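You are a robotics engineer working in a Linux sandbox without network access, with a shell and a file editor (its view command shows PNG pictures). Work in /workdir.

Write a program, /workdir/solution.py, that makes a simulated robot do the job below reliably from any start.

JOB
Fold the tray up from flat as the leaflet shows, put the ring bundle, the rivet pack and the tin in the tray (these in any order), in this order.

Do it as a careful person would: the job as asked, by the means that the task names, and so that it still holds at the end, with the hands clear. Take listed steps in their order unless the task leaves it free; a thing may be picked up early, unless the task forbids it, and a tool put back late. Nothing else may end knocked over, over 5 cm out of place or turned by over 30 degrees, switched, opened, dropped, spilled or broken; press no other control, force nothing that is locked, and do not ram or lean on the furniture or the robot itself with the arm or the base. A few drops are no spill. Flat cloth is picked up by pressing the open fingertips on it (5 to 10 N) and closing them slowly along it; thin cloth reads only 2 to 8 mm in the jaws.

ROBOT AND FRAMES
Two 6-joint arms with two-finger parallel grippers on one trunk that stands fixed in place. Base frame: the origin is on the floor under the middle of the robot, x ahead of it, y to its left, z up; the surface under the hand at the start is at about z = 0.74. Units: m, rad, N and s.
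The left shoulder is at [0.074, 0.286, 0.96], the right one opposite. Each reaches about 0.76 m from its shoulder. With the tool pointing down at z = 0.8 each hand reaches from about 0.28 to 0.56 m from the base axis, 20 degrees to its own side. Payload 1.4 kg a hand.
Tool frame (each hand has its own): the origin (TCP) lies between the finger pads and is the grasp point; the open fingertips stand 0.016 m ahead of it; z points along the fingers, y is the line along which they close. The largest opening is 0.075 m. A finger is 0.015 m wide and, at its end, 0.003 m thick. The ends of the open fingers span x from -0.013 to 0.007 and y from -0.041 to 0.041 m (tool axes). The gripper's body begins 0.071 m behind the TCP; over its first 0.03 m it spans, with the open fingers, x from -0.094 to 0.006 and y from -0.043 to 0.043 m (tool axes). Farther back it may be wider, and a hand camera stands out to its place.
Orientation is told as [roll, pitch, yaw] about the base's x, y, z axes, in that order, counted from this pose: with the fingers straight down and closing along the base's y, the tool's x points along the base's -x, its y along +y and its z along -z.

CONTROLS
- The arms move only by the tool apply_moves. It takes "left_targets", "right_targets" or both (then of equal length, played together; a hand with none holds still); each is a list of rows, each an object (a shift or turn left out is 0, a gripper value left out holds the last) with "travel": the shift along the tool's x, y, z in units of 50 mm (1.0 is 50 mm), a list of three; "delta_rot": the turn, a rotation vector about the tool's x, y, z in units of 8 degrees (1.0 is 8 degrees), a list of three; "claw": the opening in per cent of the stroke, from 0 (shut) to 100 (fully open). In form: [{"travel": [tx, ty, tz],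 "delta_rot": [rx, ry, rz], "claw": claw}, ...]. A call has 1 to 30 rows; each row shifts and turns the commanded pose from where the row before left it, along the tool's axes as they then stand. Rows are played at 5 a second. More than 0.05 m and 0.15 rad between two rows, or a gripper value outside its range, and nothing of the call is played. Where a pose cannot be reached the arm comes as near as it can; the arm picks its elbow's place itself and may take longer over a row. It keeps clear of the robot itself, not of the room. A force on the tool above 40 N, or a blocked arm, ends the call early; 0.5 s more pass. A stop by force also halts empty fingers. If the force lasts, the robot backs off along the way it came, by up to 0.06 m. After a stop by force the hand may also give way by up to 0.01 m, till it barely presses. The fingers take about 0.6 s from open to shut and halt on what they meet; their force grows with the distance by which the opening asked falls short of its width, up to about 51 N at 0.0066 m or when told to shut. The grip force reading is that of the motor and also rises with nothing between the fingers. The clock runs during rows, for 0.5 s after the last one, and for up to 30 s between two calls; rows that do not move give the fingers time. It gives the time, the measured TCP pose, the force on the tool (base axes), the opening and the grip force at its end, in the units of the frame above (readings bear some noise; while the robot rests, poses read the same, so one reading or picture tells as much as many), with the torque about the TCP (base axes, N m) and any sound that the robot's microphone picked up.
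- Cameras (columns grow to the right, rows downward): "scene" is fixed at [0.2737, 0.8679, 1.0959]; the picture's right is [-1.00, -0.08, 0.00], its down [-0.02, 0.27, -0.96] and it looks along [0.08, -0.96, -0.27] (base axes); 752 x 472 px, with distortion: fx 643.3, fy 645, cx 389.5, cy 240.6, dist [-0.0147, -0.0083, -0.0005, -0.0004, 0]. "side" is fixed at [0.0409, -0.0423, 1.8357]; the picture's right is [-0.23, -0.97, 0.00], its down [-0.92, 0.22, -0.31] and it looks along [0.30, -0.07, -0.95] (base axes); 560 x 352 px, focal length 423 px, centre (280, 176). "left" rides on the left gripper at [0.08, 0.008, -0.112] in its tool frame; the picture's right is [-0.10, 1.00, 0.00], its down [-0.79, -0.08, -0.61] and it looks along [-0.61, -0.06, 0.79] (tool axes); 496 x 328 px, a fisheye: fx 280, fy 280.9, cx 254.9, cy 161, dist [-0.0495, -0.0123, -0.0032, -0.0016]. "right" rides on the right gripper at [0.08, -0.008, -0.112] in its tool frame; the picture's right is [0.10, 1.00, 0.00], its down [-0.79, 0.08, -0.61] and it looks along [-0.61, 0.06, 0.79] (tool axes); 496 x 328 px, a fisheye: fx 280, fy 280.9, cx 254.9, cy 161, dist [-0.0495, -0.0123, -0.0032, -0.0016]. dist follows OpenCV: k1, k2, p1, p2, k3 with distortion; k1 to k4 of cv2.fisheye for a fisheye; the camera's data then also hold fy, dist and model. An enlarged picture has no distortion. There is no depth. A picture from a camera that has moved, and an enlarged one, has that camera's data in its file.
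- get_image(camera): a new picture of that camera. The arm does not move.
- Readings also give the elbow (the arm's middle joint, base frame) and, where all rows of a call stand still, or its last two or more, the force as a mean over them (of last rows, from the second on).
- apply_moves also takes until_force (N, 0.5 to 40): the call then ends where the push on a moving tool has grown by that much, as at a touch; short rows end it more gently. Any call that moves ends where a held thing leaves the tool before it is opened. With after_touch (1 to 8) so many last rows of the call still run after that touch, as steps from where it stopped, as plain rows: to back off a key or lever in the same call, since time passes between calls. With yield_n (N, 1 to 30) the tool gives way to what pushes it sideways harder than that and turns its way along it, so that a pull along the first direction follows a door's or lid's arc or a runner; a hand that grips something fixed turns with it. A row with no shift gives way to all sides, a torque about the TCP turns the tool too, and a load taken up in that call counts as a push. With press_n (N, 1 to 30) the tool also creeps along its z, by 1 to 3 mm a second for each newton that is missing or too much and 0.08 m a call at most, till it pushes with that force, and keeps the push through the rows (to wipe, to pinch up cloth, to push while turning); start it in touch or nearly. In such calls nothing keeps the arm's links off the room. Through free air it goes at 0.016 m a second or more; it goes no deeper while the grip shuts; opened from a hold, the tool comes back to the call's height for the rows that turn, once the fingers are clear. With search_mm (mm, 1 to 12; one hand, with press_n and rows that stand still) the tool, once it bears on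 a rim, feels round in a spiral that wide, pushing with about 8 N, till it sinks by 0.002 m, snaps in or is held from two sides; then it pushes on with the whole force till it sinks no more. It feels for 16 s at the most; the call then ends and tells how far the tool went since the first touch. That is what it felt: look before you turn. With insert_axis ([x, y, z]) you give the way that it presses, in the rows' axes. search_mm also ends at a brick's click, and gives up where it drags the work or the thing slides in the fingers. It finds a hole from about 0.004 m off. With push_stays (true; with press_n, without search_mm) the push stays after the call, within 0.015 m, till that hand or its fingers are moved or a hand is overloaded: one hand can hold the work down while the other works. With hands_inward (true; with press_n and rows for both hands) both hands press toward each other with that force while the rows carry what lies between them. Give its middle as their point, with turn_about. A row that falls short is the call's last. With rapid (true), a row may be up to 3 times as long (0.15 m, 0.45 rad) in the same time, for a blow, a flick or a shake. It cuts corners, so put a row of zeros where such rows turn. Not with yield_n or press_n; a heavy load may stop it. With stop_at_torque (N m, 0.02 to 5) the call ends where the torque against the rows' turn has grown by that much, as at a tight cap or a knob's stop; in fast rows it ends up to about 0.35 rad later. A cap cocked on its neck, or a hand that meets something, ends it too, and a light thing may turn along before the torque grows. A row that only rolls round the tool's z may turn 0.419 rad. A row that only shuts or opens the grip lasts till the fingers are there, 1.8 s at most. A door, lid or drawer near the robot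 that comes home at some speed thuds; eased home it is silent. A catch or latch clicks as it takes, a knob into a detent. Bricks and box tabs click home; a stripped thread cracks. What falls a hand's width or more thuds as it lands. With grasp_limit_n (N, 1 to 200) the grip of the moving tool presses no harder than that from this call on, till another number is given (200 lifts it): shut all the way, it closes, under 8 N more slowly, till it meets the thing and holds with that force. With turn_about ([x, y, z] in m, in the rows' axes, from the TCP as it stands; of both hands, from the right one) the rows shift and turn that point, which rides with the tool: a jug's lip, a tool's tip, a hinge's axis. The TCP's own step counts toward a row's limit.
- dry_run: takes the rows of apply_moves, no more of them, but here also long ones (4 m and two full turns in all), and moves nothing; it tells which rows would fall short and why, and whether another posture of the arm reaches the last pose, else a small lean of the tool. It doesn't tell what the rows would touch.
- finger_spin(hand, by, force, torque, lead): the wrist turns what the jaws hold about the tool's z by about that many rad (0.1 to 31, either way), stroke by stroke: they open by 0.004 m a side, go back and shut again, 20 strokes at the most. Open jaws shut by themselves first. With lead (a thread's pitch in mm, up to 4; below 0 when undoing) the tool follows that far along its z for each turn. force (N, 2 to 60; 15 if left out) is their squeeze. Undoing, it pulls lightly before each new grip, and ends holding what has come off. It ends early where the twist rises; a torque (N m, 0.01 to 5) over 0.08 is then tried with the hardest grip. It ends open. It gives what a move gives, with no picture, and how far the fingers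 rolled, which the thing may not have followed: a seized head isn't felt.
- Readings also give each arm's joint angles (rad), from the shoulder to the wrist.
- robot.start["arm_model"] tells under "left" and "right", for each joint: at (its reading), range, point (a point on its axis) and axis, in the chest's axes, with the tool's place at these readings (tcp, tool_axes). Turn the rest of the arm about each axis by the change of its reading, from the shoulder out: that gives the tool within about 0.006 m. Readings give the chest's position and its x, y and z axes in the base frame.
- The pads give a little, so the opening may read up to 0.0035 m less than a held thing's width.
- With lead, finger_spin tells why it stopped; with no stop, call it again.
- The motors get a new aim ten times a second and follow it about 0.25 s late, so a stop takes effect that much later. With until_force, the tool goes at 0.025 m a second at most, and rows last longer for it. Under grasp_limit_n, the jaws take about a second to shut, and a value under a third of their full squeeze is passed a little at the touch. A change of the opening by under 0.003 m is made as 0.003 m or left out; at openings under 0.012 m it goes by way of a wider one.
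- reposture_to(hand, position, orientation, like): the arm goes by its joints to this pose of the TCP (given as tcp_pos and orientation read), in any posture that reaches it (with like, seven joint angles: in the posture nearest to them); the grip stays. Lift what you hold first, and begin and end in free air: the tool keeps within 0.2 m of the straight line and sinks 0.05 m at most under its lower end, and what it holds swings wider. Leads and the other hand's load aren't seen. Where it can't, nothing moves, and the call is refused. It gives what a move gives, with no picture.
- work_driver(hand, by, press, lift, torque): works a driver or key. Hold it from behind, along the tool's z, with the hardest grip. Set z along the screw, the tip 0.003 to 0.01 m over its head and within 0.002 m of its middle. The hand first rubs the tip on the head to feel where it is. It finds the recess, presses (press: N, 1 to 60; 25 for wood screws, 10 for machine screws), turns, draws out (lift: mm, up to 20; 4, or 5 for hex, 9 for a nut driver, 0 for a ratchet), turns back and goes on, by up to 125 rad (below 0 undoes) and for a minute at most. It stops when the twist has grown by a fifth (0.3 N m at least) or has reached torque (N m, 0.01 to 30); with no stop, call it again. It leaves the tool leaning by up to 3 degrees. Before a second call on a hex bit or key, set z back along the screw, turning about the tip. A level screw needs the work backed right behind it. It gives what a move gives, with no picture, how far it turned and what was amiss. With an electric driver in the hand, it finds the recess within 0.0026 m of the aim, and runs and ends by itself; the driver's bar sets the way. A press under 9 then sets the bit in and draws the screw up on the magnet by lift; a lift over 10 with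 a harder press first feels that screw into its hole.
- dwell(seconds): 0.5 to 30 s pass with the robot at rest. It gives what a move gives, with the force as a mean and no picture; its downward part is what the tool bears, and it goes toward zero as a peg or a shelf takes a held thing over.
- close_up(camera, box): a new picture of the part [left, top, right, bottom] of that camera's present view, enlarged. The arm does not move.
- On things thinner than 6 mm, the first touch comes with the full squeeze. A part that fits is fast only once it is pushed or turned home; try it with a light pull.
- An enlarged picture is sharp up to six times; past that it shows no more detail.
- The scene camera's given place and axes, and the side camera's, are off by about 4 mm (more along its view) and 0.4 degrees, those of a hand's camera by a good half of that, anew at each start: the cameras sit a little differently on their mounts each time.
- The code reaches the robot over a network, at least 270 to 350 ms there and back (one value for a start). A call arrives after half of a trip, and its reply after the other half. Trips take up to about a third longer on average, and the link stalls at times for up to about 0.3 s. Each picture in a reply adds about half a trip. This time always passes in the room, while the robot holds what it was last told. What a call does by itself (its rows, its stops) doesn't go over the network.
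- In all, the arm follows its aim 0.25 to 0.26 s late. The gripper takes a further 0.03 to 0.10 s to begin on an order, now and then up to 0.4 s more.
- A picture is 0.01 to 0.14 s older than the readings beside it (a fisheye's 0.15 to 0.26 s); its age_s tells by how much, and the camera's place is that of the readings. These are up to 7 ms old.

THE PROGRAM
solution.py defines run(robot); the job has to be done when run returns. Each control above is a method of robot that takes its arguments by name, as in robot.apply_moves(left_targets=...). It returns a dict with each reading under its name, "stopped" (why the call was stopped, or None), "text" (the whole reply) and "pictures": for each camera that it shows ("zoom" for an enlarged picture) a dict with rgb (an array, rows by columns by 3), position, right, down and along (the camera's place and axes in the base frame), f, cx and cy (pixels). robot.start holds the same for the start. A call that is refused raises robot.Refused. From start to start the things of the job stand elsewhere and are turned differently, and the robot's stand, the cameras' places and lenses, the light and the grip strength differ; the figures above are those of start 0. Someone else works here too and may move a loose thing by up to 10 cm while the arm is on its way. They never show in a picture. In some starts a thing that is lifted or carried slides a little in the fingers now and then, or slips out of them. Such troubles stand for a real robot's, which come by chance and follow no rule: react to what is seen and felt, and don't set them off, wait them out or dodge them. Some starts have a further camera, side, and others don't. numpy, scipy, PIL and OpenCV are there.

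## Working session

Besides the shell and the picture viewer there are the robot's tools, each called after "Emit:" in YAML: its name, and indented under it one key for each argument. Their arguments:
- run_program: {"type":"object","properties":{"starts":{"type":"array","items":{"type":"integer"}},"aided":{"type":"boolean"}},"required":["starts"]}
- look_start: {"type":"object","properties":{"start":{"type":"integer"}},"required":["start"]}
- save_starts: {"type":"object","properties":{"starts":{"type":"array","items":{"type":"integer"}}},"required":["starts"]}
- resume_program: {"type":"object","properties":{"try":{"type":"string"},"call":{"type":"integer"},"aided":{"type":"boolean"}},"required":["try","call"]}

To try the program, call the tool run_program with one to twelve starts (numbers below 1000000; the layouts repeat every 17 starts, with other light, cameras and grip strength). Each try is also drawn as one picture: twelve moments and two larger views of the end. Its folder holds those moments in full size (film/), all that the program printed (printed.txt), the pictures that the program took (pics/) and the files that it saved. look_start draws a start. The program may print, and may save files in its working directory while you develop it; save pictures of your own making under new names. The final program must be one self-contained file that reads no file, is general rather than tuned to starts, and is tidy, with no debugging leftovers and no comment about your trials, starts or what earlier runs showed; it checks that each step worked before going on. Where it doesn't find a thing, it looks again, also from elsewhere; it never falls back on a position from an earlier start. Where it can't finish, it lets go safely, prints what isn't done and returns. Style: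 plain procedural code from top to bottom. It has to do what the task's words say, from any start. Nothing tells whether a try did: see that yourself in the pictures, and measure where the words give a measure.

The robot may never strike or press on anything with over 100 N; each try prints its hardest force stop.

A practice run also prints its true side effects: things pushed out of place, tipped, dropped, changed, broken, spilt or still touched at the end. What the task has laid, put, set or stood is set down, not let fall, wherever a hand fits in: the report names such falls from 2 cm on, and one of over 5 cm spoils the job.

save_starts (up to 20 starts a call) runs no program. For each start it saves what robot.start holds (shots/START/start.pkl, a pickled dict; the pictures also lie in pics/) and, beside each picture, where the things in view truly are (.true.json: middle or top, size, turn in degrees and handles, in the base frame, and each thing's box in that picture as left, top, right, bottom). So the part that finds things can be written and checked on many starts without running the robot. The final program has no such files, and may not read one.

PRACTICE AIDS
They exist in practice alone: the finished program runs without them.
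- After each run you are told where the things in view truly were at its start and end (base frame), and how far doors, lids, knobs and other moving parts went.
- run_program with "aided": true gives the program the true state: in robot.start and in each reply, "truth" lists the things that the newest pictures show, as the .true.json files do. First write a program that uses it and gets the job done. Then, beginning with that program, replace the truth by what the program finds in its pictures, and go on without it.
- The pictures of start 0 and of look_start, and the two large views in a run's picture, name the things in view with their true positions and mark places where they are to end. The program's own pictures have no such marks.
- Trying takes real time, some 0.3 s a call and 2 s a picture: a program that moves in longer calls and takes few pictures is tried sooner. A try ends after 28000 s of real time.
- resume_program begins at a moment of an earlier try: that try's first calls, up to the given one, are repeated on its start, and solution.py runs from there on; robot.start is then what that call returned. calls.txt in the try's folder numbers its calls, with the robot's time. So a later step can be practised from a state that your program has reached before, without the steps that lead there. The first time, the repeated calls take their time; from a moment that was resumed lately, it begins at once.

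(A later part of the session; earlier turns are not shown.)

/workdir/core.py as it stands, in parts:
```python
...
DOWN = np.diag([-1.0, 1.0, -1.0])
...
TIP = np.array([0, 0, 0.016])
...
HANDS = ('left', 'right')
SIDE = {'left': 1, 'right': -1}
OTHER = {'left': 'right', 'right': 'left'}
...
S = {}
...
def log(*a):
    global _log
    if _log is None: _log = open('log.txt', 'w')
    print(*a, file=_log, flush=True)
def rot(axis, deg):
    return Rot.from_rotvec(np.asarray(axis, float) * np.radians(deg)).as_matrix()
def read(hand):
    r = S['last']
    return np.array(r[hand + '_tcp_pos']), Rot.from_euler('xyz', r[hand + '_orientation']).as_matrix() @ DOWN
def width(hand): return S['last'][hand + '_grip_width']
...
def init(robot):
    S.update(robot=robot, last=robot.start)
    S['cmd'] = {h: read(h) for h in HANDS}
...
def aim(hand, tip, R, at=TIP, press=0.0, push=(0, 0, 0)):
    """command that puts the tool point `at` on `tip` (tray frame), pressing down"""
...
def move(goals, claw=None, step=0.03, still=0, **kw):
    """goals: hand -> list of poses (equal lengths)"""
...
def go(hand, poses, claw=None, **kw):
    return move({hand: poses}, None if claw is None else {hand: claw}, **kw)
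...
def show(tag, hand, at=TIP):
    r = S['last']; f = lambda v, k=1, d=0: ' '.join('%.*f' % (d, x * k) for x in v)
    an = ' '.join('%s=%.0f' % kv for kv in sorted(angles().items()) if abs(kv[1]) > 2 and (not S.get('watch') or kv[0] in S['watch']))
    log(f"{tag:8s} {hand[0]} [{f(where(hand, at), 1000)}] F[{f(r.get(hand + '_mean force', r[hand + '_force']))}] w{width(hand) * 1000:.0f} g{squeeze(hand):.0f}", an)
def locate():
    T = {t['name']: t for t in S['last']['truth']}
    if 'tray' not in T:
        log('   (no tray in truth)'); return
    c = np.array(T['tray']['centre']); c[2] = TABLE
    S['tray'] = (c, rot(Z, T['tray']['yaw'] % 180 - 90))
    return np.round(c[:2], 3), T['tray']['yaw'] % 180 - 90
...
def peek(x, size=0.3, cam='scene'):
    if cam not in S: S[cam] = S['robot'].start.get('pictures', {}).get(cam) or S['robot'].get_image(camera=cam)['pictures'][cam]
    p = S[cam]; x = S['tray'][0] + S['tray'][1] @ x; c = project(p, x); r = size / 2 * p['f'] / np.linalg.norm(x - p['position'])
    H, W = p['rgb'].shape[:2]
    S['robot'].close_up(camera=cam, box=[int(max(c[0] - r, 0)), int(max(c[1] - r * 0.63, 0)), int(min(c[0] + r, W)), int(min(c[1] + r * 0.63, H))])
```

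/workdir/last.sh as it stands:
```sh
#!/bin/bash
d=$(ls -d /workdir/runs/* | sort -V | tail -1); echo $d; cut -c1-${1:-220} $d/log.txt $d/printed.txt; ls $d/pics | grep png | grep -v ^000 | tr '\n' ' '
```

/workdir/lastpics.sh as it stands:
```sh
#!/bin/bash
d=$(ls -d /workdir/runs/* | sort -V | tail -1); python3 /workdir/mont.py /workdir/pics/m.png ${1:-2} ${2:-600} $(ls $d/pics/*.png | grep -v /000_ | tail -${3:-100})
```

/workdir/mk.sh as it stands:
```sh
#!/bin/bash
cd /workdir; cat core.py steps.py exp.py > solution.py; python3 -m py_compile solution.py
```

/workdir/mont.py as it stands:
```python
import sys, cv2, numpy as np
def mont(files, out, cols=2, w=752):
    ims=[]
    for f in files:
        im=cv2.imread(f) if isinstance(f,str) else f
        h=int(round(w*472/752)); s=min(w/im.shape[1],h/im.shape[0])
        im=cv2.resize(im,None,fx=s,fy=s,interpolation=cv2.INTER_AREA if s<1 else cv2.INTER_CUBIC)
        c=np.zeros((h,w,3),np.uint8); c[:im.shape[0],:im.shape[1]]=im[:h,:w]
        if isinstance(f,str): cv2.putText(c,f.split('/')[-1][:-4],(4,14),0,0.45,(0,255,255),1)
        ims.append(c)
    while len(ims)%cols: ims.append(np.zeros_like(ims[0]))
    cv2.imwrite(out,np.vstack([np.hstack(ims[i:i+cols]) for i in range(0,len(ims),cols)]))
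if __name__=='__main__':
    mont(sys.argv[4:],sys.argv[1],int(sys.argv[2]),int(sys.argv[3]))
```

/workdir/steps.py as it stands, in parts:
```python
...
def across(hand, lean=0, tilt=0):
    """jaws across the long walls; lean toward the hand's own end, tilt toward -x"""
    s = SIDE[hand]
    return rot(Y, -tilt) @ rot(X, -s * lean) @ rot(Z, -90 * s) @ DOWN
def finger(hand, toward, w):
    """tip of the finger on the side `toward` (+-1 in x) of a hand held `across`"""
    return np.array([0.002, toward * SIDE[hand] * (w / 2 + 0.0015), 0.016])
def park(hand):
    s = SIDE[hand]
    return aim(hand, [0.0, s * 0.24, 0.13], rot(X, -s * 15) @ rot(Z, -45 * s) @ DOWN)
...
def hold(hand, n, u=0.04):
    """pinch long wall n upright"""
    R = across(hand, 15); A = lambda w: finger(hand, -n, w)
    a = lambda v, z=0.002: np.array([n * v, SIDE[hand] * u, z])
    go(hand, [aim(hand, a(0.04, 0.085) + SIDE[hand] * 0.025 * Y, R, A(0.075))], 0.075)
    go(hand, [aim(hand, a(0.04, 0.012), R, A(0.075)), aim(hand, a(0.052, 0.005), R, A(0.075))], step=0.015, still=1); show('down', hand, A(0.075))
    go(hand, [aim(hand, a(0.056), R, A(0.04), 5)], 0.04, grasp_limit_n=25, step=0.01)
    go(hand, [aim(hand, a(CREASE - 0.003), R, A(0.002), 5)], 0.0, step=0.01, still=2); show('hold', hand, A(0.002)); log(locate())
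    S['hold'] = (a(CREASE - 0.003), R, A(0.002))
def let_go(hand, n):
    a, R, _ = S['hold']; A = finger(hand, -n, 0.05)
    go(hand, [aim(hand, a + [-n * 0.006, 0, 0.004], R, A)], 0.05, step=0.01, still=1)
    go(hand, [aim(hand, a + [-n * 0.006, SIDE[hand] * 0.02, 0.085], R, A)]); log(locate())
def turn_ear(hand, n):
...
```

View /workdir/pics/m.png

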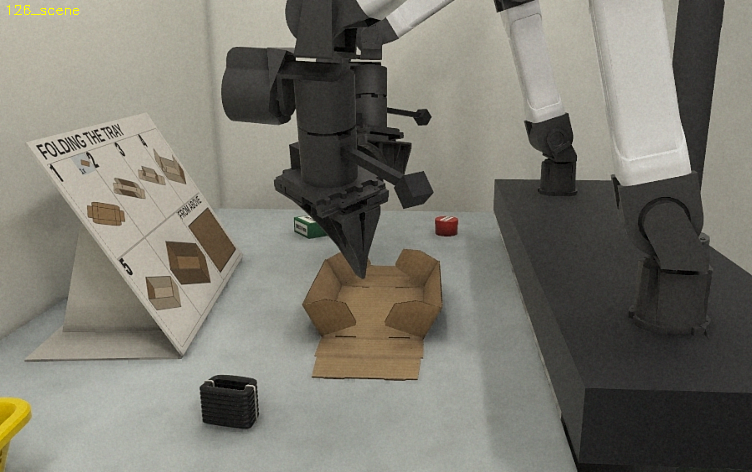

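```bash
cd /workdir
tail -2 runs/030_start0/calls.txt
sed -i 's/0.04, grasp_limit_n=25, step=0.01)/0.04, grasp_limit_n=200, step=0.01)/' steps.py
cat >> steps.py <<'E'
def along(hand, lean=0):
    return rot(X, -SIDE[hand] * lean) @ DOWN
def pitch(hand, deg):
    a, R, A = S['hold']; s = SIDE[hand]; Q = rot(X, -s * deg); c = np.array([0, s * 0.1, 0])
    return aim(hand, c + Q @ (a - c), Q @ R, A)
def raise_end(hand):
    s = SIDE[hand]; holder = OTHER[hand]
    R = along(hand, 45); F = np.array([0, s * 0.0375, 0.016])
    p = lambda u, z: aim(hand, [0, s * u, z], R, F)
    go(holder, [pitch(holder, 7)], step=0.01, still=1); show('pitch', holder); look(s)
    go(hand, [p(0.25, 0.07)], 0.075)
    go(hand, [p(0.235, 0.012), p(0.19, 0.008)], step=0.02, still=1); show('under', hand, F); look(s)
    a, Rh, A = S['hold']
    move({holder: [aim(holder, a, Rh, A, 4)], hand: [p(0.175, 0.025)]}, step=0.01); show('lower', hand, F); look(s)
    go(hand, [p(0.15, 0.042), p(0.125, 0.044)], step=0.012); show('raise', hand, F); look(s)
    go(hand, [p(0.098, 0.044)], step=0.012, still=1); show('raise', hand, F); look(s)
    go(hand, [p(0.16, 0.05), p(0.2, 0.1)], step=0.02); show('back', hand, F); look(s)
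def look(s):
    if S.get('look'): peek(np.array([0, s * 0.13, 0.04]), 0.26, S['look'])
E
cat > exp.py <<'E'
def run(robot):
    init(robot); log(locate()); S['look']='scene'
    hold('right', 1); raise_end('left'); log('calls', S['calls'])
E
./mk.sh
```

```text
94 225.8 s apply_moves
95 226.1 s get_image
```

Emit:
resume_program:
  try: "030_start0"
  call: 94
  aided: true

```text
start 0: the program ran to its end; ended at 252 s after 18 calls; force stops 0; side effects: kit tray is still touched; kit tray front is still touched; picture: runs/031_start0/film.png
truly, at the start (base frame, m): tray middle [0.313, -0.029, 0.741], turned 92.0 degrees; ring bundle middle [0.479, 0.303, 0.761], turned 171.0 degrees; tray inside top [0.309, -0.029, 0.742], turned 92.0 degrees; rivet pack middle [0.542, -0.419, 0.756], turned 128.0 degrees; tin middle [0.258, -0.441, 0.756], turned -117.0 degrees; tray right outer wall middle [0.308, 0.098, 0.741], turned to 0.0 degrees (shut 90.0, open 0.0); tray right back ear middle [0.218, 0.096, 0.741], turned to 0.0 degrees (shut 90.0, open 0.0); tray back wall middle [0.221, -0.032, 0.741], turned to 0.0 degrees (shut 90.0, open 0.0); tray right wall top middle [0.307, 0.126, 0.741], turned to 0.0 degrees (shut 90.0, open 0.0); tray right inner wall middle [0.306, 0.154, 0.741], turned to 0.0 degrees (shut 90.0, open 0.0); tray right front ear middle [0.399, 0.102, 0.741], turned to 0.0 degrees (shut 90.0, open 0.0); tray front wall middle [0.405, -0.026, 0.741], turned to 0.0 degrees (shut 90.0, open 0.0); tray left wall top middle [0.318, -0.184, 0.741], turned to 0.0 degrees (shut 90.0, open 0.0); tray left outer wall middle [0.317, -0.156, 0.741], turned to 0.0 degrees (shut 90.0, open 0.0); tray left inner wall middle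 [0.319, -0.212, 0.741], turned to 0.0 degrees (shut 90.0, open 0.0); tray left back ear middle [0.226, -0.16, 0.741], turned to 0.0 degrees (shut 90.0, open 0.0)
truly, at the end (base frame, m): tray middle [0.365, -0.001, 0.741], turned 89.0 degrees; ring bundle middle [0.479, 0.303, 0.761], turned 171.0 degrees; tray inside top [0.361, -0.001, 0.742], turned 89.0 degrees; rivet pack middle [0.542, -0.419, 0.756], turned 128.0 degrees; tin middle [0.258, -0.441, 0.756], turned -117.0 degrees; tray front wall middle [0.431, -0.002, 0.767], turned to 89.2 degrees (shut 90.0, open 0.0); tray left front ear middle [0.403, -0.113, 0.766], turned to 62.9 degrees (shut 90.0, open 0.0); tray left outer wall middle [0.362, -0.128, 0.741], turned to 0.9 degrees (shut 90.0, open 0.0); tray right inner wall middle [0.368, 0.163, 0.769], turned to 1.2 degrees (shut 90.0, open 0.0); tray left wall top middle [0.362, -0.156, 0.742], turned to 0.5 degrees (shut 90.0, open 0.0); tray right back ear middle [0.314, 0.109, 0.776], turned to 69.4 degrees (shut 90.0, open 0.0); tray right wall top middle [0.368, 0.153, 0.743], turned to 67.8 degrees (shut 90.0, open 0.0); tray left back ear middle [0.309, -0.111, 0.775], turned to 64.5 degrees (shut 90.0, open 0.0); tray right front ear middle [0.406, 0.107, 0.766], turned to 68.9 degrees (shut 90.0, open 0.0); tray right outer wall middle [0.367, 0.126, 0.741], turned to -0.0 degrees (shut 90.0, open 0.0); tray back wall middle [0.287, 0.001, 0.764], turned to 62.1 degrees (shut 90.0, open 0.0)
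truly, parts that move: tray right outer wall turns from 90 (shut) to 0 (open) degrees: 0 at the start, 0 to 7.6 on the way, -0 at the end; tray right back ear turns from 90 (shut) to 0 (open) degrees: 0 at the start, 0 to 134.1 on the way, 69.4 at the end; tray back wall turns from 90 (shut) to 0 (open) degrees: 0 at the start, 0 to 90 on the way, 62.1 at the end; tray right wall top turns from 90 (shut) to 0 (open) degrees: 0 at the start, 0 to 129.3 on the way, 67.8 at the end; tray right inner wall turns from 90 (shut) to 0 (open) degrees: 0 at the start, 0 to 13.6 on the way, 1.2 at the end; tray right front ear turns from 90 (shut) to 0 (open) degrees: 0 at the start, 0 to 132.3 on the way, 68.9 at the end; tray front wall turns from 90 (shut) to 0 (open) degrees: 0 at the start, 0 to 90.8 on the way, 89.2 at the end; tray left wall top turns from 90 (shut) to 0 (open) degrees: 0 at the start, 0 to 0.5 on the way, 0.5 at the end
```

```bash
cd /workdir && ./last.sh; ./lastpics.sh 3 420 6
```

```text
/workdir/runs/031_start0
(array([0.36, 0.  ]), 1.0)
down     r [51 -39 7] F[-8 -5 2] w75 g0 bw=62 fw=62 lbe=65 lfe=62 rbe=69 rfe=68
hold     r [69 -39 6] F[4 2 5] w1 g51 bw=62 fw=91 lbe=64 lfe=62 rbe=69 rfe=68
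(array([0.365, 0.001]), 0.0)
pitch    r [67 -41 13] F[2 0 2] w1 g51 bw=62 fw=89 lbe=64 lfe=62 low=5 rbe=69 rfe=68
under    l [-2 192 6] F[0 0 -1] w74 g0 bw=62 fw=90 lbe=64 lfe=63 low=5 rbe=69 rfe=68
lower    l [-0 179 21] F[3 1 -2] w74 g0 bw=62 fw=89 lbe=64 lfe=63 rbe=69 rfe=68 riw=14 row=8 rwt=15
raise    l [0 134 38] F[1 1 -2] w74 g0 bw=62 fw=89 lbe=64 lfe=63 rbe=69 rfe=69 riw=11 row=7 rwt=105
raise    l [-0 105 42] F[-1 1 1] w74 g0 bw=62 fw=89 lbe=64 lfe=63 rbe=84 rfe=83 riw=9 row=8 rwt=129
back     l [-1 199 99] F[7 2 -2] w74 g0 bw=62 fw=89 lbe=64 lfe=63 rbe=69 rfe=69 rwt=68
calls 11
133_scene.png 134_zoom.png 137_zoom.png 139_zoom.png 141_zoom.png 143_zoom.png 146_zoom.png 
```

View /workdir/pics/m.png

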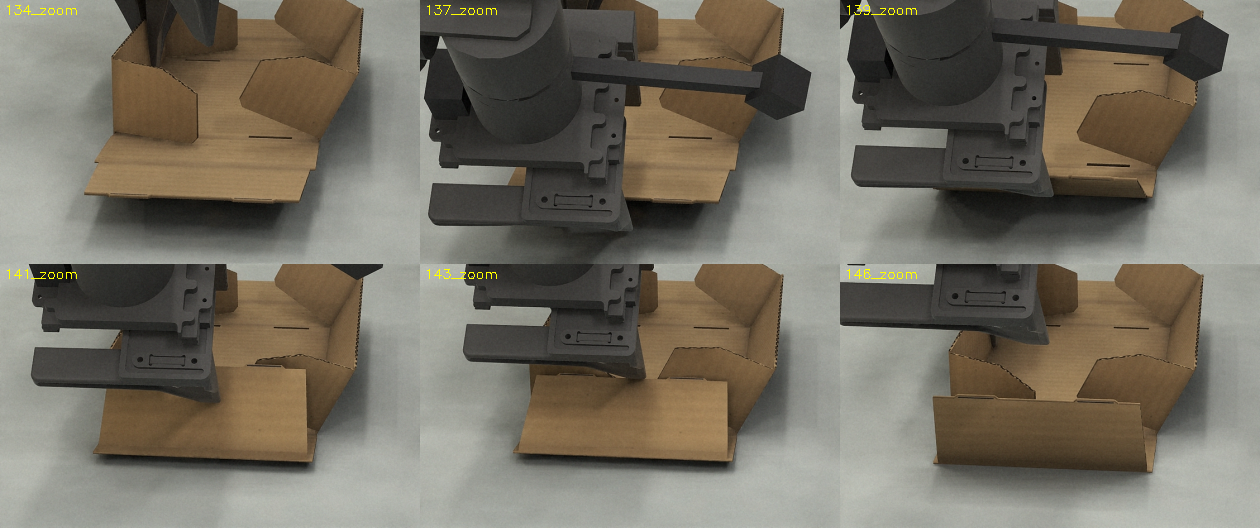

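```bash
cd /workdir
python3 - <<'E'
s=open('steps.py').read()
i=s.index("    a, Rh, A = S['hold']\n    move({holder"); j=s.index("def look(")
s=s[:i]+'''    a, Rh, A = S['hold']
    go(holder, [aim(holder, a, Rh, A, 10)], step=0.01)
    n = np.sign(a[0])
    go(holder, [aim(holder, a, Rh, finger(holder, -n, 0.045), 12)], 0.045, step=0.008); show('lower', hand, F)
    go(hand, [p(0.18, 0.022), p(0.165, 0.034)], step=0.01); show('raise', hand, F); look(s)
    go(hand, [p(0.14, 0.040), p(0.125, 0.042)], step=0.012); show('raise', hand, F); look(s)
    go(hand, [p(0.094, 0.042)], step=0.012, still=1); show('raise', hand, F); look(s)
    go(hand, [p(0.16, 0.05), p(0.2, 0.1)], step=0.02); show('back', hand, F); look(s)
def roll(hand):
    s = SIDE[hand]
    R = along(hand, 0); I = lambda w: np.array([0.002, -s * (w / 2 + 0.0015), 0.016])
    p = lambda u, z, w=0.075: aim(hand, [0, s * u, z], R, I(w))
    go(hand, [p(0.2, 0.11), p(0.18, 0.06)], 0.075); show('ready', hand, I(0.075))
    for u, z in ((0.13, 0.075), (0.095, 0.085), (0.07, 0.075), (0.06, 0.055), (0.06, 0.035)):
        go(hand, [p(u, z)], step=0.012); show('roll', hand, I(0.075)); look(s)
    for u, z, w in ((0.07, 0.02, 0.05), (0.085, 0.012, 0.02), (0.095, 0.012, 0)):
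        go(hand, [p(u, z, w)], w, step=0.008, still=2); show('shut', hand, I(width(hand))); look(s)
        log([l for l in S['last']['text'].split('\\n') if 'sound' in l or 'click' in l])
'''+s[j:]
s=s.replace("; show('pitch', holder); look(s)","; show('pitch', holder)").replace("show('under', hand, F); look(s)","show('under', hand, F)")
open('steps.py','w').write(s)
E
cat > exp.py <<'E'
def run(robot):
    init(robot); log(locate()); S['look']='scene'; S['watch']='bw fw rbe rfe riw row rwt'.split()
    hold('right', 1); raise_end('left'); log('calls', S['calls'], locate()); roll('left')
E
./mk.sh
```

```text
(no output)
```

Emit:
resume_program:
  try: "030_start0"
  call: 94
  aided: true

```text
start 0: the program ran to its end; ended at 274 s after 35 calls; force stops 0; side effects: kit tray is still touched; kit tray right side is still touched; picture: runs/032_start0/film.png
truly, at the start (base frame, m): tray middle [0.313, -0.029, 0.741], turned 92.0 degrees; ring bundle middle [0.479, 0.303, 0.761], turned 171.0 degrees; tray inside top [0.309, -0.029, 0.742], turned 92.0 degrees; rivet pack middle [0.542, -0.419, 0.756], turned 128.0 degrees; tin middle [0.258, -0.441, 0.756], turned -117.0 degrees; tray right outer wall middle [0.308, 0.098, 0.741], turned to 0.0 degrees (shut 90.0, open 0.0); tray right back ear middle [0.218, 0.096, 0.741], turned to 0.0 degrees (shut 90.0, open 0.0); tray back wall middle [0.221, -0.032, 0.741], turned to 0.0 degrees (shut 90.0, open 0.0); tray right wall top middle [0.307, 0.126, 0.741], turned to 0.0 degrees (shut 90.0, open 0.0); tray right inner wall middle [0.306, 0.154, 0.741], turned to 0.0 degrees (shut 90.0, open 0.0); tray right front ear middle [0.399, 0.102, 0.741], turned to 0.0 degrees (shut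 90.0, open 0.0); tray front wall middle [0.405, -0.026, 0.741], turned to 0.0 degrees (shut 90.0, open 0.0); tray left wall top middle [0.318, -0.184, 0.741], turned to 0.0 degrees (shut 90.0, open 0.0); tray left outer wall middle [0.317, -0.156, 0.741], turned to 0.0 degrees (shut 90.0, open 0.0); tray left inner wall middle [0.319, -0.212, 0.741], turned to 0.0 degrees (shut 90.0, open 0.0); tray left back ear middle [0.226, -0.16, 0.741], turned to 0.0 degrees (shut 90.0, open 0.0)
truly, at the end (base frame, m): tray middle [0.362, 0.0, 0.741], turned 88.0 degrees; ring bundle middle [0.479, 0.303, 0.761], turned 171.0 degrees; tray inside top [0.358, 0.0, 0.742], turned 88.0 degrees; rivet pack middle [0.542, -0.419, 0.756], turned 128.0 degrees; tin middle [0.258, -0.441, 0.756], turned -117.0 degrees; tray right outer wall middle [0.364, 0.079, 0.755], turned to 148.5 degrees (shut 90.0, open 0.0); tray right wall top middle [0.363, 0.054, 0.769], turned to 21.1 degrees (shut 90.0, open 0.0); tray front wall middle [0.449, -0.002, 0.756], turned to 35.9 degrees (shut 90.0, open 0.0); tray right inner wall middle [0.362, 0.027, 0.77], turned to 8.8 degrees (shut 90.0, open 0.0); tray left front ear middle [0.429, -0.113, 0.776], turned to 62.5 degrees (shut 90.0, open 0.0); tray right back ear middle [0.284, 0.073, 0.764], turned to 159.9 degrees (shut 90.0, open 0.0); tray right front ear middle [0.443, 0.069, 0.764], turned to 160.0 degrees (shut 90.0, open 0.0); tray left outer wall middle [0.358, -0.127, 0.741], turned to 0.6 degrees (shut 90.0, open 0.0); tray back wall middle [0.275, 0.003, 0.756], turned to 35.8 degrees (shut 90.0, open 0.0); tray left wall top middle [0.358, -0.155, 0.742], turned to 0.7 degrees (shut 90.0, open 0.0); tray left inner wall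 middle [0.357, -0.183, 0.742], turned to 0.0 degrees (shut 90.0, open 0.0)
truly, parts that move: tray right outer wall turns from 90 (shut) to 0 (open) degrees: 0 at the start, 0 to 149.7 on the way, 148.5 at the end; tray right back ear turns from 90 (shut) to 0 (open) degrees: 0 at the start, 0 to 165.2 on the way, 159.9 at the end; tray back wall turns from 90 (shut) to 0 (open) degrees: 0 at the start, 0 to 62.8 on the way, 35.8 at the end; tray right wall top turns from 90 (shut) to 0 (open) degrees: 0 at the start, 0 to 45.8 on the way, 21.1 at the end; tray right inner wall turns from 90 (shut) to 0 (open) degrees: 0 at the start, 0 to 20.7 on the way, 8.8 at the end; tray right front ear turns from 90 (shut) to 0 (open) degrees: 0 at the start, 0 to 165.2 on the way, 160 at the end; tray front wall turns from 90 (shut) to 0 (open) degrees: 0 at the start, 0 to 90.9 on the way, 35.9 at the end; tray left wall top turns from 90 (shut) to 0 (open) degrees: 0 at the start, 0 to 0.7 on the way, 0.7 at the end
```

```bash
cd /workdir && ./last.sh; ./lastpics.sh 4 330 12
```

```text
/workdir/runs/032_start0
(array([0.36, 0.  ]), 1.0)
down     r [51 -39 8] F[-4 -3 1] w75 g0 bw=62 fw=62 rbe=69 rfe=68
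hold     r [68 -39 6] F[4 3 5] w1 g51 bw=62 fw=91 rbe=69 rfe=68
(array([0.364, 0.001]), 0.0)
pitch    r [67 -41 13] F[2 1 3] w1 g51 bw=62 fw=89 rbe=69 rfe=68
under    l [-1 192 6] F[0 1 -1] w74 g0 bw=62 fw=89 rbe=69 rfe=68
lower    l [-1 192 6] F[1 0 -1] w74 g0 fw=62 rbe=69 rfe=68 riw=4 row=6 rwt=5
raise    l [-0 168 31] F[1 1 -4] w74 g0 fw=62 rbe=69 rfe=68 riw=8 row=21 rwt=9
raise    l [-1 132 37] F[2 1 -3] w74 g0 bw=62 fw=62 rbe=69 rfe=68 row=48
raise    l [-1 101 38] F[-5 2 2] w74 g1 bw=58 fw=58 rbe=88 rfe=88 row=87
back     l [-1 200 96] F[0 -0 -1] w74 g0 fw=58 rbe=69 rfe=69 row=43
calls 13 (array([ 0.361, -0.002]), -1.0)
ready    l [1 185 63] F[-2 2 3] w74 g0 fw=58 rbe=69 rfe=69 row=41
roll     l [-2 135 77] F[1 1 2] w74 g0 fw=58 rbe=72 rfe=72 riw=15 row=61 rwt=15
roll     l [-1 102 85] F[-7 4 -0] w74 g0 fw=58 rbe=86 rfe=86 riw=12 row=83 rwt=13
roll     l [-1 76 77] F[-2 2 2] w74 g0 bw=59 fw=59 rbe=112 rfe=112 riw=15 row=100 rwt=16
roll     l [-0 60 61] F[-2 1 3] w74 g0 bw=63 fw=63 rbe=140 rfe=140 riw=20 row=115 rwt=20
roll     l [2 54 47] F[-0 -1 5] w74 g0 bw=60 fw=60 rbe=155 rfe=155 riw=21 row=127 rwt=25
shut     l [3 53 35] F[-1 -0 7] w51 g1 bw=53 fw=53 rbe=161 rfe=161 riw=18 row=137 rwt=37
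[]
shut     l [4 55 30] F[-2 -3 7] w23 g2 bw=50 fw=50 rbe=165 rfe=165 riw=16 row=143 rwt=46
[]
shut     l [0 92 12] F[-1 -2 3] w0 g39 bw=37 fw=37 rbe=161 rfe=161 riw=9 row=150 rwt=21
[]
139_scene.png 140_zoom.png 142_zoom.png 144_zoom.png 146_zoom.png 149_zoom.png 152_zoom.png 154_zoom.png 156_zoom.png 158_zoom.png 160_zoom.png 162_zoom.png 165_zoom.png 
```

View /workdir/pics/m.png

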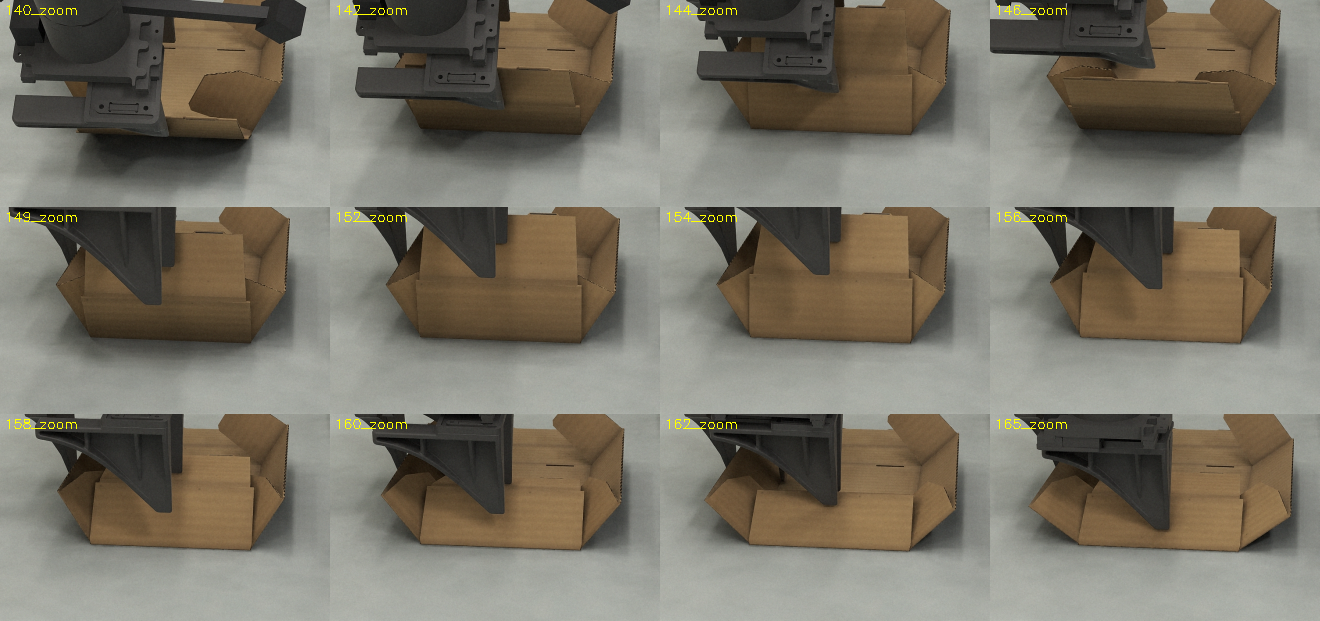

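```bash
cd /workdir
python3 - <<'E'
s=open('steps.py').read()
i=s.index("def raise_end"); j=s.index("def look(")
s=s[:i]+'''def flatten(n, hand='right'):
    holder = OTHER[hand]; s = SIDE[hand]
    Rh = across(holder, 20); R = across(hand, 15)
    h = lambda z, f=0: aim(holder, [-n * 0.02, -s * 0.075, z], Rh, TIP, f)
    p = lambda v, z, f=0: aim(hand, [n * v, s * 0.03, z], R, TIP, f)
    move({holder: [h(0.09)], hand: [p(0.095, 0.09)]}, {holder: 0, hand: 0})
    go(holder, [h(0.012), h(0.002), h(0.002, 15)], step=0.012)
    go(hand, [p(0.11, 0.06), p(0.105, 0.035)], step=0.02); show('out', hand)
    go(hand, [p(0.066, 0.036), p(0.04, 0.03)], step=0.012); show('mid', hand)
    go(hand, [p(0.028, 0.012), p(0.028, 0.004, 5)], step=0.008, still=2); show('flat', hand)
    go(hand, [p(0.03, 0.03), p(0.05, 0.05), p(0.08, 0.06), p(0.085, 0.09)], step=0.015); show('off', hand)
    go(holder, [h(0.09)]); log(locate())
def crease_top(hand):
    s = SIDE[hand]; holder = OTHER[hand]
    R = along(hand, 45); F = np.array([0, s * 0.0375, 0.016])
    p = lambda u, z: aim(hand, [0, s * u, z], R, F)
    a, Rh, A = S['hold']
    move({holder: [pitch(holder, 7)], hand: [p(0.25, 0.07)]}, {hand: 0.075}); show('pitch', holder)
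    go(hand, [p(0.235, 0.012), p(0.19, 0.008)], step=0.02); show('under', hand, F)
    move({holder: [aim(holder, a, Rh, A, 6)], hand: [p(0.175, 0.025)]}, step=0.01); show('lower', hand, F)
    go(hand, [p(0.15, 0.04), p(0.125, 0.04), p(0.108, 0.036)], step=0.012, still=1); show('crease', hand, F); look(s)
    go(hand, [p(0.16, 0.05), p(0.21, 0.05), p(0.21, 0.012)], step=0.02); show('back', hand, F)
def raise_end(hand):
    s = SIDE[hand]; holder = OTHER[hand]
    F = lambda w: np.array([0.002, s * w / 2, 0.016])
    p = lambda u, z, lean=45, w=0.075: aim(hand, [0, s * u, z], along(hand, lean), F(w))
    a, Rh, A = S['hold']; n = np.sign(a[0])
    go(holder, [pitch(holder, 7)], step=0.01); show('pitch', holder)
    go(hand, [p(0.135, 0.007)], step=0.02); show('under', hand, F(0.075)); look(s)
    go(holder, [aim(holder, a, Rh, A, 10)], step=0.01)
    go(holder, [aim(holder, a, Rh, finger(holder, -n, 0.03), 12)], 0.03, step=0.008); show('lower', hand, F(0.075))
    go(hand, [p(0.135, 0.022), p(0.125, 0.033)], step=0.008); show('raise', hand, F(0.075)); look(s)
    go(hand, [p(0.112, 0.038), p(0.101, 0.04)], step=0.008, still=1); show('raise', hand, F(0.075)); look(s)
    for z, lean, w in ((0.04, 45, 0.048), (0.04, 25, 0.045), (0.04, 5, 0.045), (0.025, 0, 0.04), (0.014, 0, 0.03), (0.01, 0, 0.015), (0.01, 0, 0)):
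        go(hand, [p(0.102, z, lean, max(w, 0.007))], w, step=0.01, still=1); show('roll', hand, F(width(hand))); look(s)
        log([l for l in S['last']['text'].split('\\n') if 'sound' in l or 'click' in l])
'''+s[j:]
open('steps.py','w').write(s)
E
cat > exp.py <<'E'
def run(robot):
    init(robot); log(locate())
    flatten(-1); flatten(1)
    move({h: [park(h)] for h in HANDS}); log('calls', S['calls'])
    for holder, order in (('left', (1, -1)), ('right', (-1, 1))):
        for n in order:
            hold(holder, n); turn_ear(OTHER[holder], n); let_go(holder, n)
        move({h: [park(h)] for h in HANDS}); log('calls', S['calls'])
    robot.get_image(camera='scene')
E
./mk.sh
```

```text
(no output)
```

Emit:
resume_program:
  try: "029_start0"
  call: 48
  aided: true

```text
start 0: the program ran to its end; ended at 255 s after 62 calls; force stops 0; side effects: none; picture: runs/033_start0/film.png
truly, at the start (base frame, m): tray middle [0.313, -0.029, 0.741], turned 92.0 degrees; ring bundle middle [0.479, 0.303, 0.761], turned 171.0 degrees; tray inside top [0.309, -0.029, 0.742], turned 92.0 degrees; rivet pack middle [0.542, -0.419, 0.756], turned 128.0 degrees; tin middle [0.258, -0.441, 0.756], turned -117.0 degrees; tray right outer wall middle [0.308, 0.098, 0.741], turned to 0.0 degrees (shut 90.0, open 0.0); tray right back ear middle [0.218, 0.096, 0.741], turned to 0.0 degrees (shut 90.0, open 0.0); tray back wall middle [0.221, -0.032, 0.741], turned to 0.0 degrees (shut 90.0, open 0.0); tray right wall top middle [0.307, 0.126, 0.741], turned to 0.0 degrees (shut 90.0, open 0.0); tray right inner wall middle [0.306, 0.154, 0.741], turned to 0.0 degrees (shut 90.0, open 0.0); tray right front ear middle [0.399, 0.102, 0.741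], turned to 0.0 degrees (shut 90.0, open 0.0); tray front wall middle [0.405, -0.026, 0.741], turned to 0.0 degrees (shut 90.0, open 0.0); tray left wall top middle [0.318, -0.184, 0.741], turned to 0.0 degrees (shut 90.0, open 0.0); tray left outer wall middle [0.317, -0.156, 0.741], turned to 0.0 degrees (shut 90.0, open 0.0); tray left inner wall middle [0.319, -0.212, 0.741], turned to 0.0 degrees (shut 90.0, open 0.0); tray left back ear middle [0.226, -0.16, 0.741], turned to 0.0 degrees (shut 90.0, open 0.0)
truly, at the end (base frame, m): tray middle [0.35, 0.01, 0.741], turned 100.0 degrees; ring bundle middle [0.479, 0.303, 0.761], turned 171.0 degrees; tray inside top [0.346, 0.009, 0.742], turned 100.0 degrees; rivet pack middle [0.542, -0.419, 0.756], turned 128.0 degrees; tin middle [0.258, -0.441, 0.756], turned -117.0 degrees; tray right inner wall middle [0.318, 0.19, 0.741], turned to -0.0 degrees (shut 90.0, open 0.0); tray left inner wall middle [0.382, -0.171, 0.741], turned to -0.0 degrees (shut 90.0, open 0.0); tray right wall top middle [0.323, 0.162, 0.741], turned to 0.1 degrees (shut 90.0, open 0.0); tray left wall top middle [0.377, -0.143, 0.741], turned to 0.4 degrees (shut 90.0, open 0.0); tray right back ear middle [0.278, 0.108, 0.775], turned to 68.1 degrees (shut 90.0, open 0.0); tray right front ear middle [0.385, 0.131, 0.775], turned to 59.4 degrees (shut 90.0, open 0.0); tray left front ear middle [0.423, -0.09, 0.775], turned to 65.8 degrees (shut 90.0, open 0.0); tray left back ear middle [0.304, -0.127, 0.767], turned to 19.6 degrees (shut 90.0, open 0.0); tray right outer wall middle [0.328, 0.135, 0.741], turned to 0.0 degrees (shut 90.0, open 0.0); tray left outer wall middle [0.372, -0.115, 0.741], turned to 0.0 degrees (shut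 90.0, open 0.0); tray back wall middle [0.273, -0.004, 0.764], turned to 61.9 degrees (shut 90.0, open 0.0)
truly, parts that move: tray right outer wall turns from 90 (shut) to 0 (open) degrees: 0 at the start, 0 to 0.2 on the way, 0 at the end; tray right back ear turns from 90 (shut) to 0 (open) degrees: 0 at the start, 0 to 132.4 on the way, 68.1 at the end; tray back wall turns from 90 (shut) to 0 (open) degrees: 0 at the start, 0 to 101.7 on the way, 61.9 at the end; tray right wall top turns from 90 (shut) to 0 (open) degrees: 0 at the start, 0 to 0.1 on the way, 0.1 at the end; tray right inner wall turns from 90 (shut) to 0 (open) degrees: 0 at the start, 0 to 0 on the way, -0 at the end; tray right front ear turns from 90 (shut) to 0 (open) degrees: 0 at the start, 0 to 113.8 on the way, 59.4 at the end; tray front wall turns from 90 (shut) to 0 (open) degrees: 0 at the start, 0 to 91.8 on the way, 61.9 at the end; tray left wall top turns from 90 (shut) to 0 (open) degrees: 0 at the start, 0 to 0.4 on the way, 0.4 at the end
```

```bash
cd /workdir && ./last.sh | grep -v -E '^(mid|down|out) .*e=' ; ./lastpics.sh 1 752 1
```

```text
/workdir/runs/033_start0
(array([ 0.356, -0.002]), 1.0)
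out      r [-106 -28 35] F[-0 2 2] w0 g25 bw=61 fw=62
mid      r [-60 -32 35] F[-9 -4 6] w0 g25 bw=102 fw=62
flat     r [-53 -26 31] F[-13 -10 23] w0 g25 bw=101 fw=62
off      r [-86 -31 86] F[1 -0 -1] w0 g26 bw=62 fw=62
(array([0.364, 0.001]), 3.0)
   STOP stopped in row 4 (left hand): the arm was blocked (hand on the other arm); the commanded pose is now the measured one
   STOP right hand out of reach, approached as far as the arm can: row 3 (row 3: the arm would meet the other arm; short by 0.018 m and 0.0 rad)
out      r [-36 -34 84] F[-3 -1 0] w0 g25 bw=62 fw=62
   STOP right hand out of reach, approached as far as the arm can: row 1 (row 1: the arm would meet the other arm; short by 0.012 m and 0.0 rad)
mid      r [-36 -34 84] F[-2 -2 -1] w0 g25 bw=62 fw=62
   STOP right hand out of reach, approached as far as the arm can: row 1 (row 1: the arm would meet the other arm; short by 0.007 m and 0.0 rad)
flat     r [-36 -34 84] F[-2 -2 0] w0 g25 bw=62 fw=62
   STOP right hand out of reach, approached as far as the arm can: row 1 (row 1: the arm would meet the other arm; short by 0.015 m and 0.017 rad)
off      r [-36 -34 84] F[-2 -2 -0] w0 g25 bw=62 fw=62
   STOP left hand out of reach, approached as far as the arm can: row 1 (row 1: the arm would meet the other arm; short by 0.025 m and 0.035 rad)
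(array([0.364, 0.001]), 3.0)
calls 15
down     l [17 74 6] F[-7 3 17] w74 g0 bw=62 fw=62
hold     l [57 70 1] F[1 3 22] w1 g51 bw=61 fw=90
(array([0.359, 0.013]), 4.0)
out      r [101 -141 28] F[-4 -2 2] w0 g25 bw=61 fw=90
in       r [41 -91 26] F[-2 -2 1] w0 g26 bw=61 fw=90 lfe=129
off      r [34 -169 98] F[0 -0 -2] w0 g24 bw=61 fw=90 lfe=67
(array([0.351, 0.013]), 7.0)
hold     l [-82 71 3] F[-3 2 27] w1 g51 bw=92 lfe=66
(array([0.335, 0.006]), 10.0)
in       r [-53 -133 25] F[-4 -14 12] w0 g26 bw=92 lbe=41 lfe=66
off      r [-26 -169 97] F[-2 -1 -1] w0 g25 bw=92 lbe=41 lfe=66
(array([0.329, 0.006]), 12.0)
calls 38
hold     r [-62 -39 4] F[-4 -3 8] w1 g51 bw=90 fw=61 lbe=20 lfe=66
(array([0.331, 0.006]), 11.0)
   STOP left hand out of reach, approached as far as the arm can: row 6 (row 6: the arm would meet the robot's body; short by 0.005 m and 0.035 rad)
   STOP left hand out of reach, approached as far as the arm can: row 4 (row 4: the arm would meet the robot's body; short by 0.01 m and 0.017 rad)
in       l [-38 95 22] F[-2 3 2] w0 g39 bw=90 fw=61 lbe=20 lfe=66 rbe=132
off      l [-32 172 97] F[1 -2 -2] w0 g40 bw=90 fw=61 lbe=20 lfe=66 rbe=69
(array([0.341, 0.008]), 11.0)
hold     r [79 -38 6] F[5 4 4] w1 g51 bw=62 fw=92 lbe=20 lfe=66 rbe=68
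(array([0.355, 0.012]), 10.0)
in       l [34 96 26] F[-3 3 2] w0 g39 bw=62 fw=92 lfe=66 rbe=68 rfe=114
off      l [28 171 96] F[-1 -0 -2] w0 g39 bw=62 fw=92 lfe=66 rbe=68 rfe=108
(array([0.35, 0.01]), 10.0)
calls 61
143_scene.png 
```

```bash
cd /workdir
python3 - <<'E'
s=open('steps.py').read()
s=s.replace("Rh = across(holder, 20); R = across(hand, 15)","Rh = across(holder, 28); R = across(hand, 25)")
s=s.replace("[-n * 0.02, -s * 0.075, z]","[-n * 0.02, -s * 0.085, z]").replace("[n * v, s * 0.03, z], R, TIP, f)","[n * v, s * 0.04, z], R, TIP, f)")
s+='''def go_park():
    for k in range(3):
        move({h: [park(h)] for h in HANDS}, still=1)
        off = [h for h in HANDS if np.linalg.norm(read(h)[0] - S['cmd'][h][0]) > 0.006]
        log('park', [np.round((read(h)[0] - S['cmd'][h][0]) * 1000) for h in HANDS], 'calls', S['calls'])
        if not off: return
        for h in off: S['cmd'][h] = read(h)
'''
open('steps.py','w').write(s)
E
cat > exp.py <<'E'
def run(robot):
    init(robot); log(locate())
    flatten(-1); flatten(1)
    go_park()
    for holder, order in (('left', (1, -1)), ('right', (-1, 1))):
        for n in order:
            hold(holder, n); turn_ear(OTHER[holder], n); let_go(holder, n)
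        go_park()
    robot.get_image(camera='scene')
E
./mk.sh
```

```text
(no output)
```

Emit:
resume_program:
  try: "029_start0"
  call: 48
  aided: true

```text
start 0: the program ran to its end; ended at 262 s after 62 calls; force stops 0; side effects: none; picture: runs/034_start0/film.png
truly, at the start (base frame, m): tray middle [0.313, -0.029, 0.741], turned 92.0 degrees; ring bundle middle [0.479, 0.303, 0.761], turned 171.0 degrees; tray inside top [0.309, -0.029, 0.742], turned 92.0 degrees; rivet pack middle [0.542, -0.419, 0.756], turned 128.0 degrees; tin middle [0.258, -0.441, 0.756], turned -117.0 degrees; tray right outer wall middle [0.308, 0.098, 0.741], turned to 0.0 degrees (shut 90.0, open 0.0); tray right back ear middle [0.218, 0.096, 0.741], turned to 0.0 degrees (shut 90.0, open 0.0); tray back wall middle [0.221, -0.032, 0.741], turned to 0.0 degrees (shut 90.0, open 0.0); tray right wall top middle [0.307, 0.126, 0.741], turned to 0.0 degrees (shut 90.0, open 0.0); tray right inner wall middle [0.306, 0.154, 0.741], turned to 0.0 degrees (shut 90.0, open 0.0); tray right front ear middle [0.399, 0.102, 0.741], turned to 0.0 degrees (shut 90.0, open 0.0); tray front wall middle [0.405, -0.026, 0.741], turned to 0.0 degrees (shut 90.0, open 0.0); tray left wall top middle [0.318, -0.184, 0.741], turned to 0.0 degrees (shut 90.0, open 0.0); tray left outer wall middle [0.317, -0.156, 0.741], turned to 0.0 degrees (shut 90.0, open 0.0); tray left inner wall middle [0.319, -0.212, 0.741], turned to 0.0 degrees (shut 90.0, open 0.0); tray left back ear middle [0.226, -0.16, 0.741], turned to 0.0 degrees (shut 90.0, open 0.0)
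truly, at the end (base frame, m): tray middle [0.34, -0.002, 0.741], turned 83.0 degrees; ring bundle middle [0.479, 0.303, 0.761], turned 171.0 degrees; tray inside top [0.336, -0.002, 0.742], turned 83.0 degrees; rivet pack middle [0.542, -0.419, 0.756], turned 128.0 degrees; tin middle [0.258, -0.441, 0.756], turned -117.0 degrees; tray right inner wall middle [0.362, 0.18, 0.741], turned to -0.0 degrees (shut 90.0, open 0.0); tray left inner wall middle [0.319, -0.184, 0.741], turned to -0.0 degrees (shut 90.0, open 0.0); tray right wall top middle [0.359, 0.152, 0.741], turned to 0.0 degrees (shut 90.0, open 0.0); tray left wall top middle [0.322, -0.156, 0.741], turned to 0.1 degrees (shut 90.0, open 0.0); tray right front ear middle [0.406, 0.101, 0.775], turned to 67.0 degrees (shut 90.0, open 0.0); tray right back ear middle [0.309, 0.111, 0.771], turned to 69.0 degrees (shut 90.0, open 0.0); tray left back ear middle [0.272, -0.117, 0.769], turned to 36.3 degrees (shut 90.0, open 0.0); tray right outer wall middle [0.356, 0.124, 0.741], turned to 0.0 degrees (shut 90.0, open 0.0); tray left front ear middle [0.38, -0.119, 0.775], turned to 63.5 degrees (shut 90.0, open 0.0); tray left outer wall middle [0.325, -0.128, 0.741], turned to 0.1 degrees (shut 90.0, open 0.0); tray back wall middle [0.269, 0.006, 0.766], turned to 77.1 degrees (shut 90.0, open 0.0)
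truly, parts that move: tray right outer wall turns from 90 (shut) to 0 (open) degrees: 0 at the start, 0 to 0 on the way, 0 at the end; tray right back ear turns from 90 (shut) to 0 (open) degrees: 0 at the start, -14 to 133.4 on the way, 69 at the end; tray back wall turns from 90 (shut) to 0 (open) degrees: 0 at the start, 0 to 144.5 on the way, 77.1 at the end; tray right wall top turns from 90 (shut) to 0 (open) degrees: 0 at the start, 0 to 0.1 on the way, 0 at the end; tray right inner wall turns from 90 (shut) to 0 (open) degrees: 0 at the start, 0 to 0 on the way, -0 at the end; tray right front ear turns from 90 (shut) to 0 (open) degrees: 0 at the start, 0 to 129.5 on the way, 67 at the end; tray front wall turns from 90 (shut) to 0 (open) degrees: 0 at the start, 0 to 114.5 on the way, 64.2 at the end; tray left wall top turns from 90 (shut) to 0 (open) degrees: 0 at the start, 0 to 0.1 on the way, 0.1 at the end
```

```bash
cd /workdir && ./last.sh | grep -v -E '^(mid|down|out) .*e=' ; ./lastpics.sh 1 752 1
```

```text
/workdir/runs/034_start0
(array([ 0.356, -0.002]), 1.0)
out      r [-106 -39 34] F[0 0 1] w0 g25 bw=61 fw=62
mid      r [-57 -41 29] F[-6 -1 2] w0 g25 bw=113 fw=62
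flat     r [-53 -40 13] F[-6 -2 16] w0 g25 bw=144 fw=62 lbe=-14 rbe=-14
off      r [-87 -42 87] F[-0 -1 -1] w0 g25 bw=77 fw=62
(array([ 0.357, -0.002]), 3.0)
out      r [106 -42 35] F[1 0 1] w0 g25 bw=77 fw=62
mid      r [61 -44 34] F[6 -0 0] w0 g25 bw=77 fw=105
flat     r [62 -36 14] F[3 -0 5] w0 g25 bw=77 fw=114
off      r [82 -42 83] F[3 2 -2] w0 g25 bw=77 fw=64
(array([ 0.341, -0.005]), -6.0)
park [array([ 1., -3.,  1.]), array([ 1.,  1., -3.])] calls 15
down     l [52 36 9] F[-2 1 1] w75 g0 bw=77 fw=64
hold     l [65 38 3] F[4 -2 5] w1 g51 bw=76 fw=90
(array([ 0.342, -0.005]), -5.0)
out      r [93 -145 24] F[0 1 1] w0 g25 bw=76 fw=90
in       r [35 -93 23] F[-3 -3 1] w0 g24 bw=76 fw=90 lfe=124
off      r [30 -172 97] F[-1 1 -2] w0 g25 bw=76 fw=90 lfe=64
(array([ 0.337, -0.005]), -5.0)
hold     l [-69 39 4] F[-2 1 6] w1 g51 bw=92 fw=64 lfe=64
(array([ 0.33 , -0.004]), -4.0)
in       r [-42 -123 24] F[-4 -11 11] w0 g25 bw=92 fw=64 lbe=68 lfe=64
off      r [-33 -172 97] F[-3 -0 -2] w0 g25 bw=92 fw=64 lbe=37 lfe=64
(array([ 0.337, -0.005]), -4.0)
park [array([ 0., -0.,  1.]), array([-2., -0., -2.])] calls 38
hold     r [-68 -42 4] F[-3 -2 8] w1 g50 bw=91 fw=64 lbe=36 lfe=64
(array([ 0.333, -0.005]), -5.0)
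in       l [-36 90 27] F[-2 3 2] w0 g39 bw=91 fw=64 lbe=36 lfe=64 rbe=133
off      l [-29 167 100] F[2 -1 -2] w0 g40 bw=91 fw=64 lbe=36 lfe=64 rbe=69
(array([ 0.34 , -0.005]), -5.0)
hold     r [70 -41 5] F[1 1 7] w1 g51 bw=77 fw=91 lbe=36 lfe=64 rbe=69
(array([ 0.346, -0.004]), -6.0)
in       l [37 89 29] F[-2 2 1] w0 g40 bw=77 fw=91 lbe=36 lfe=64 rbe=69 rfe=130
off      l [31 168 99] F[-2 -1 -3] w0 g39 bw=77 fw=91 lbe=36 lfe=64 rbe=69 rfe=67
(array([ 0.34 , -0.002]), -7.0)
park [array([ 1., -4.,  0.]), array([ 0., -1., -1.])] calls 61
143_scene.png 
```

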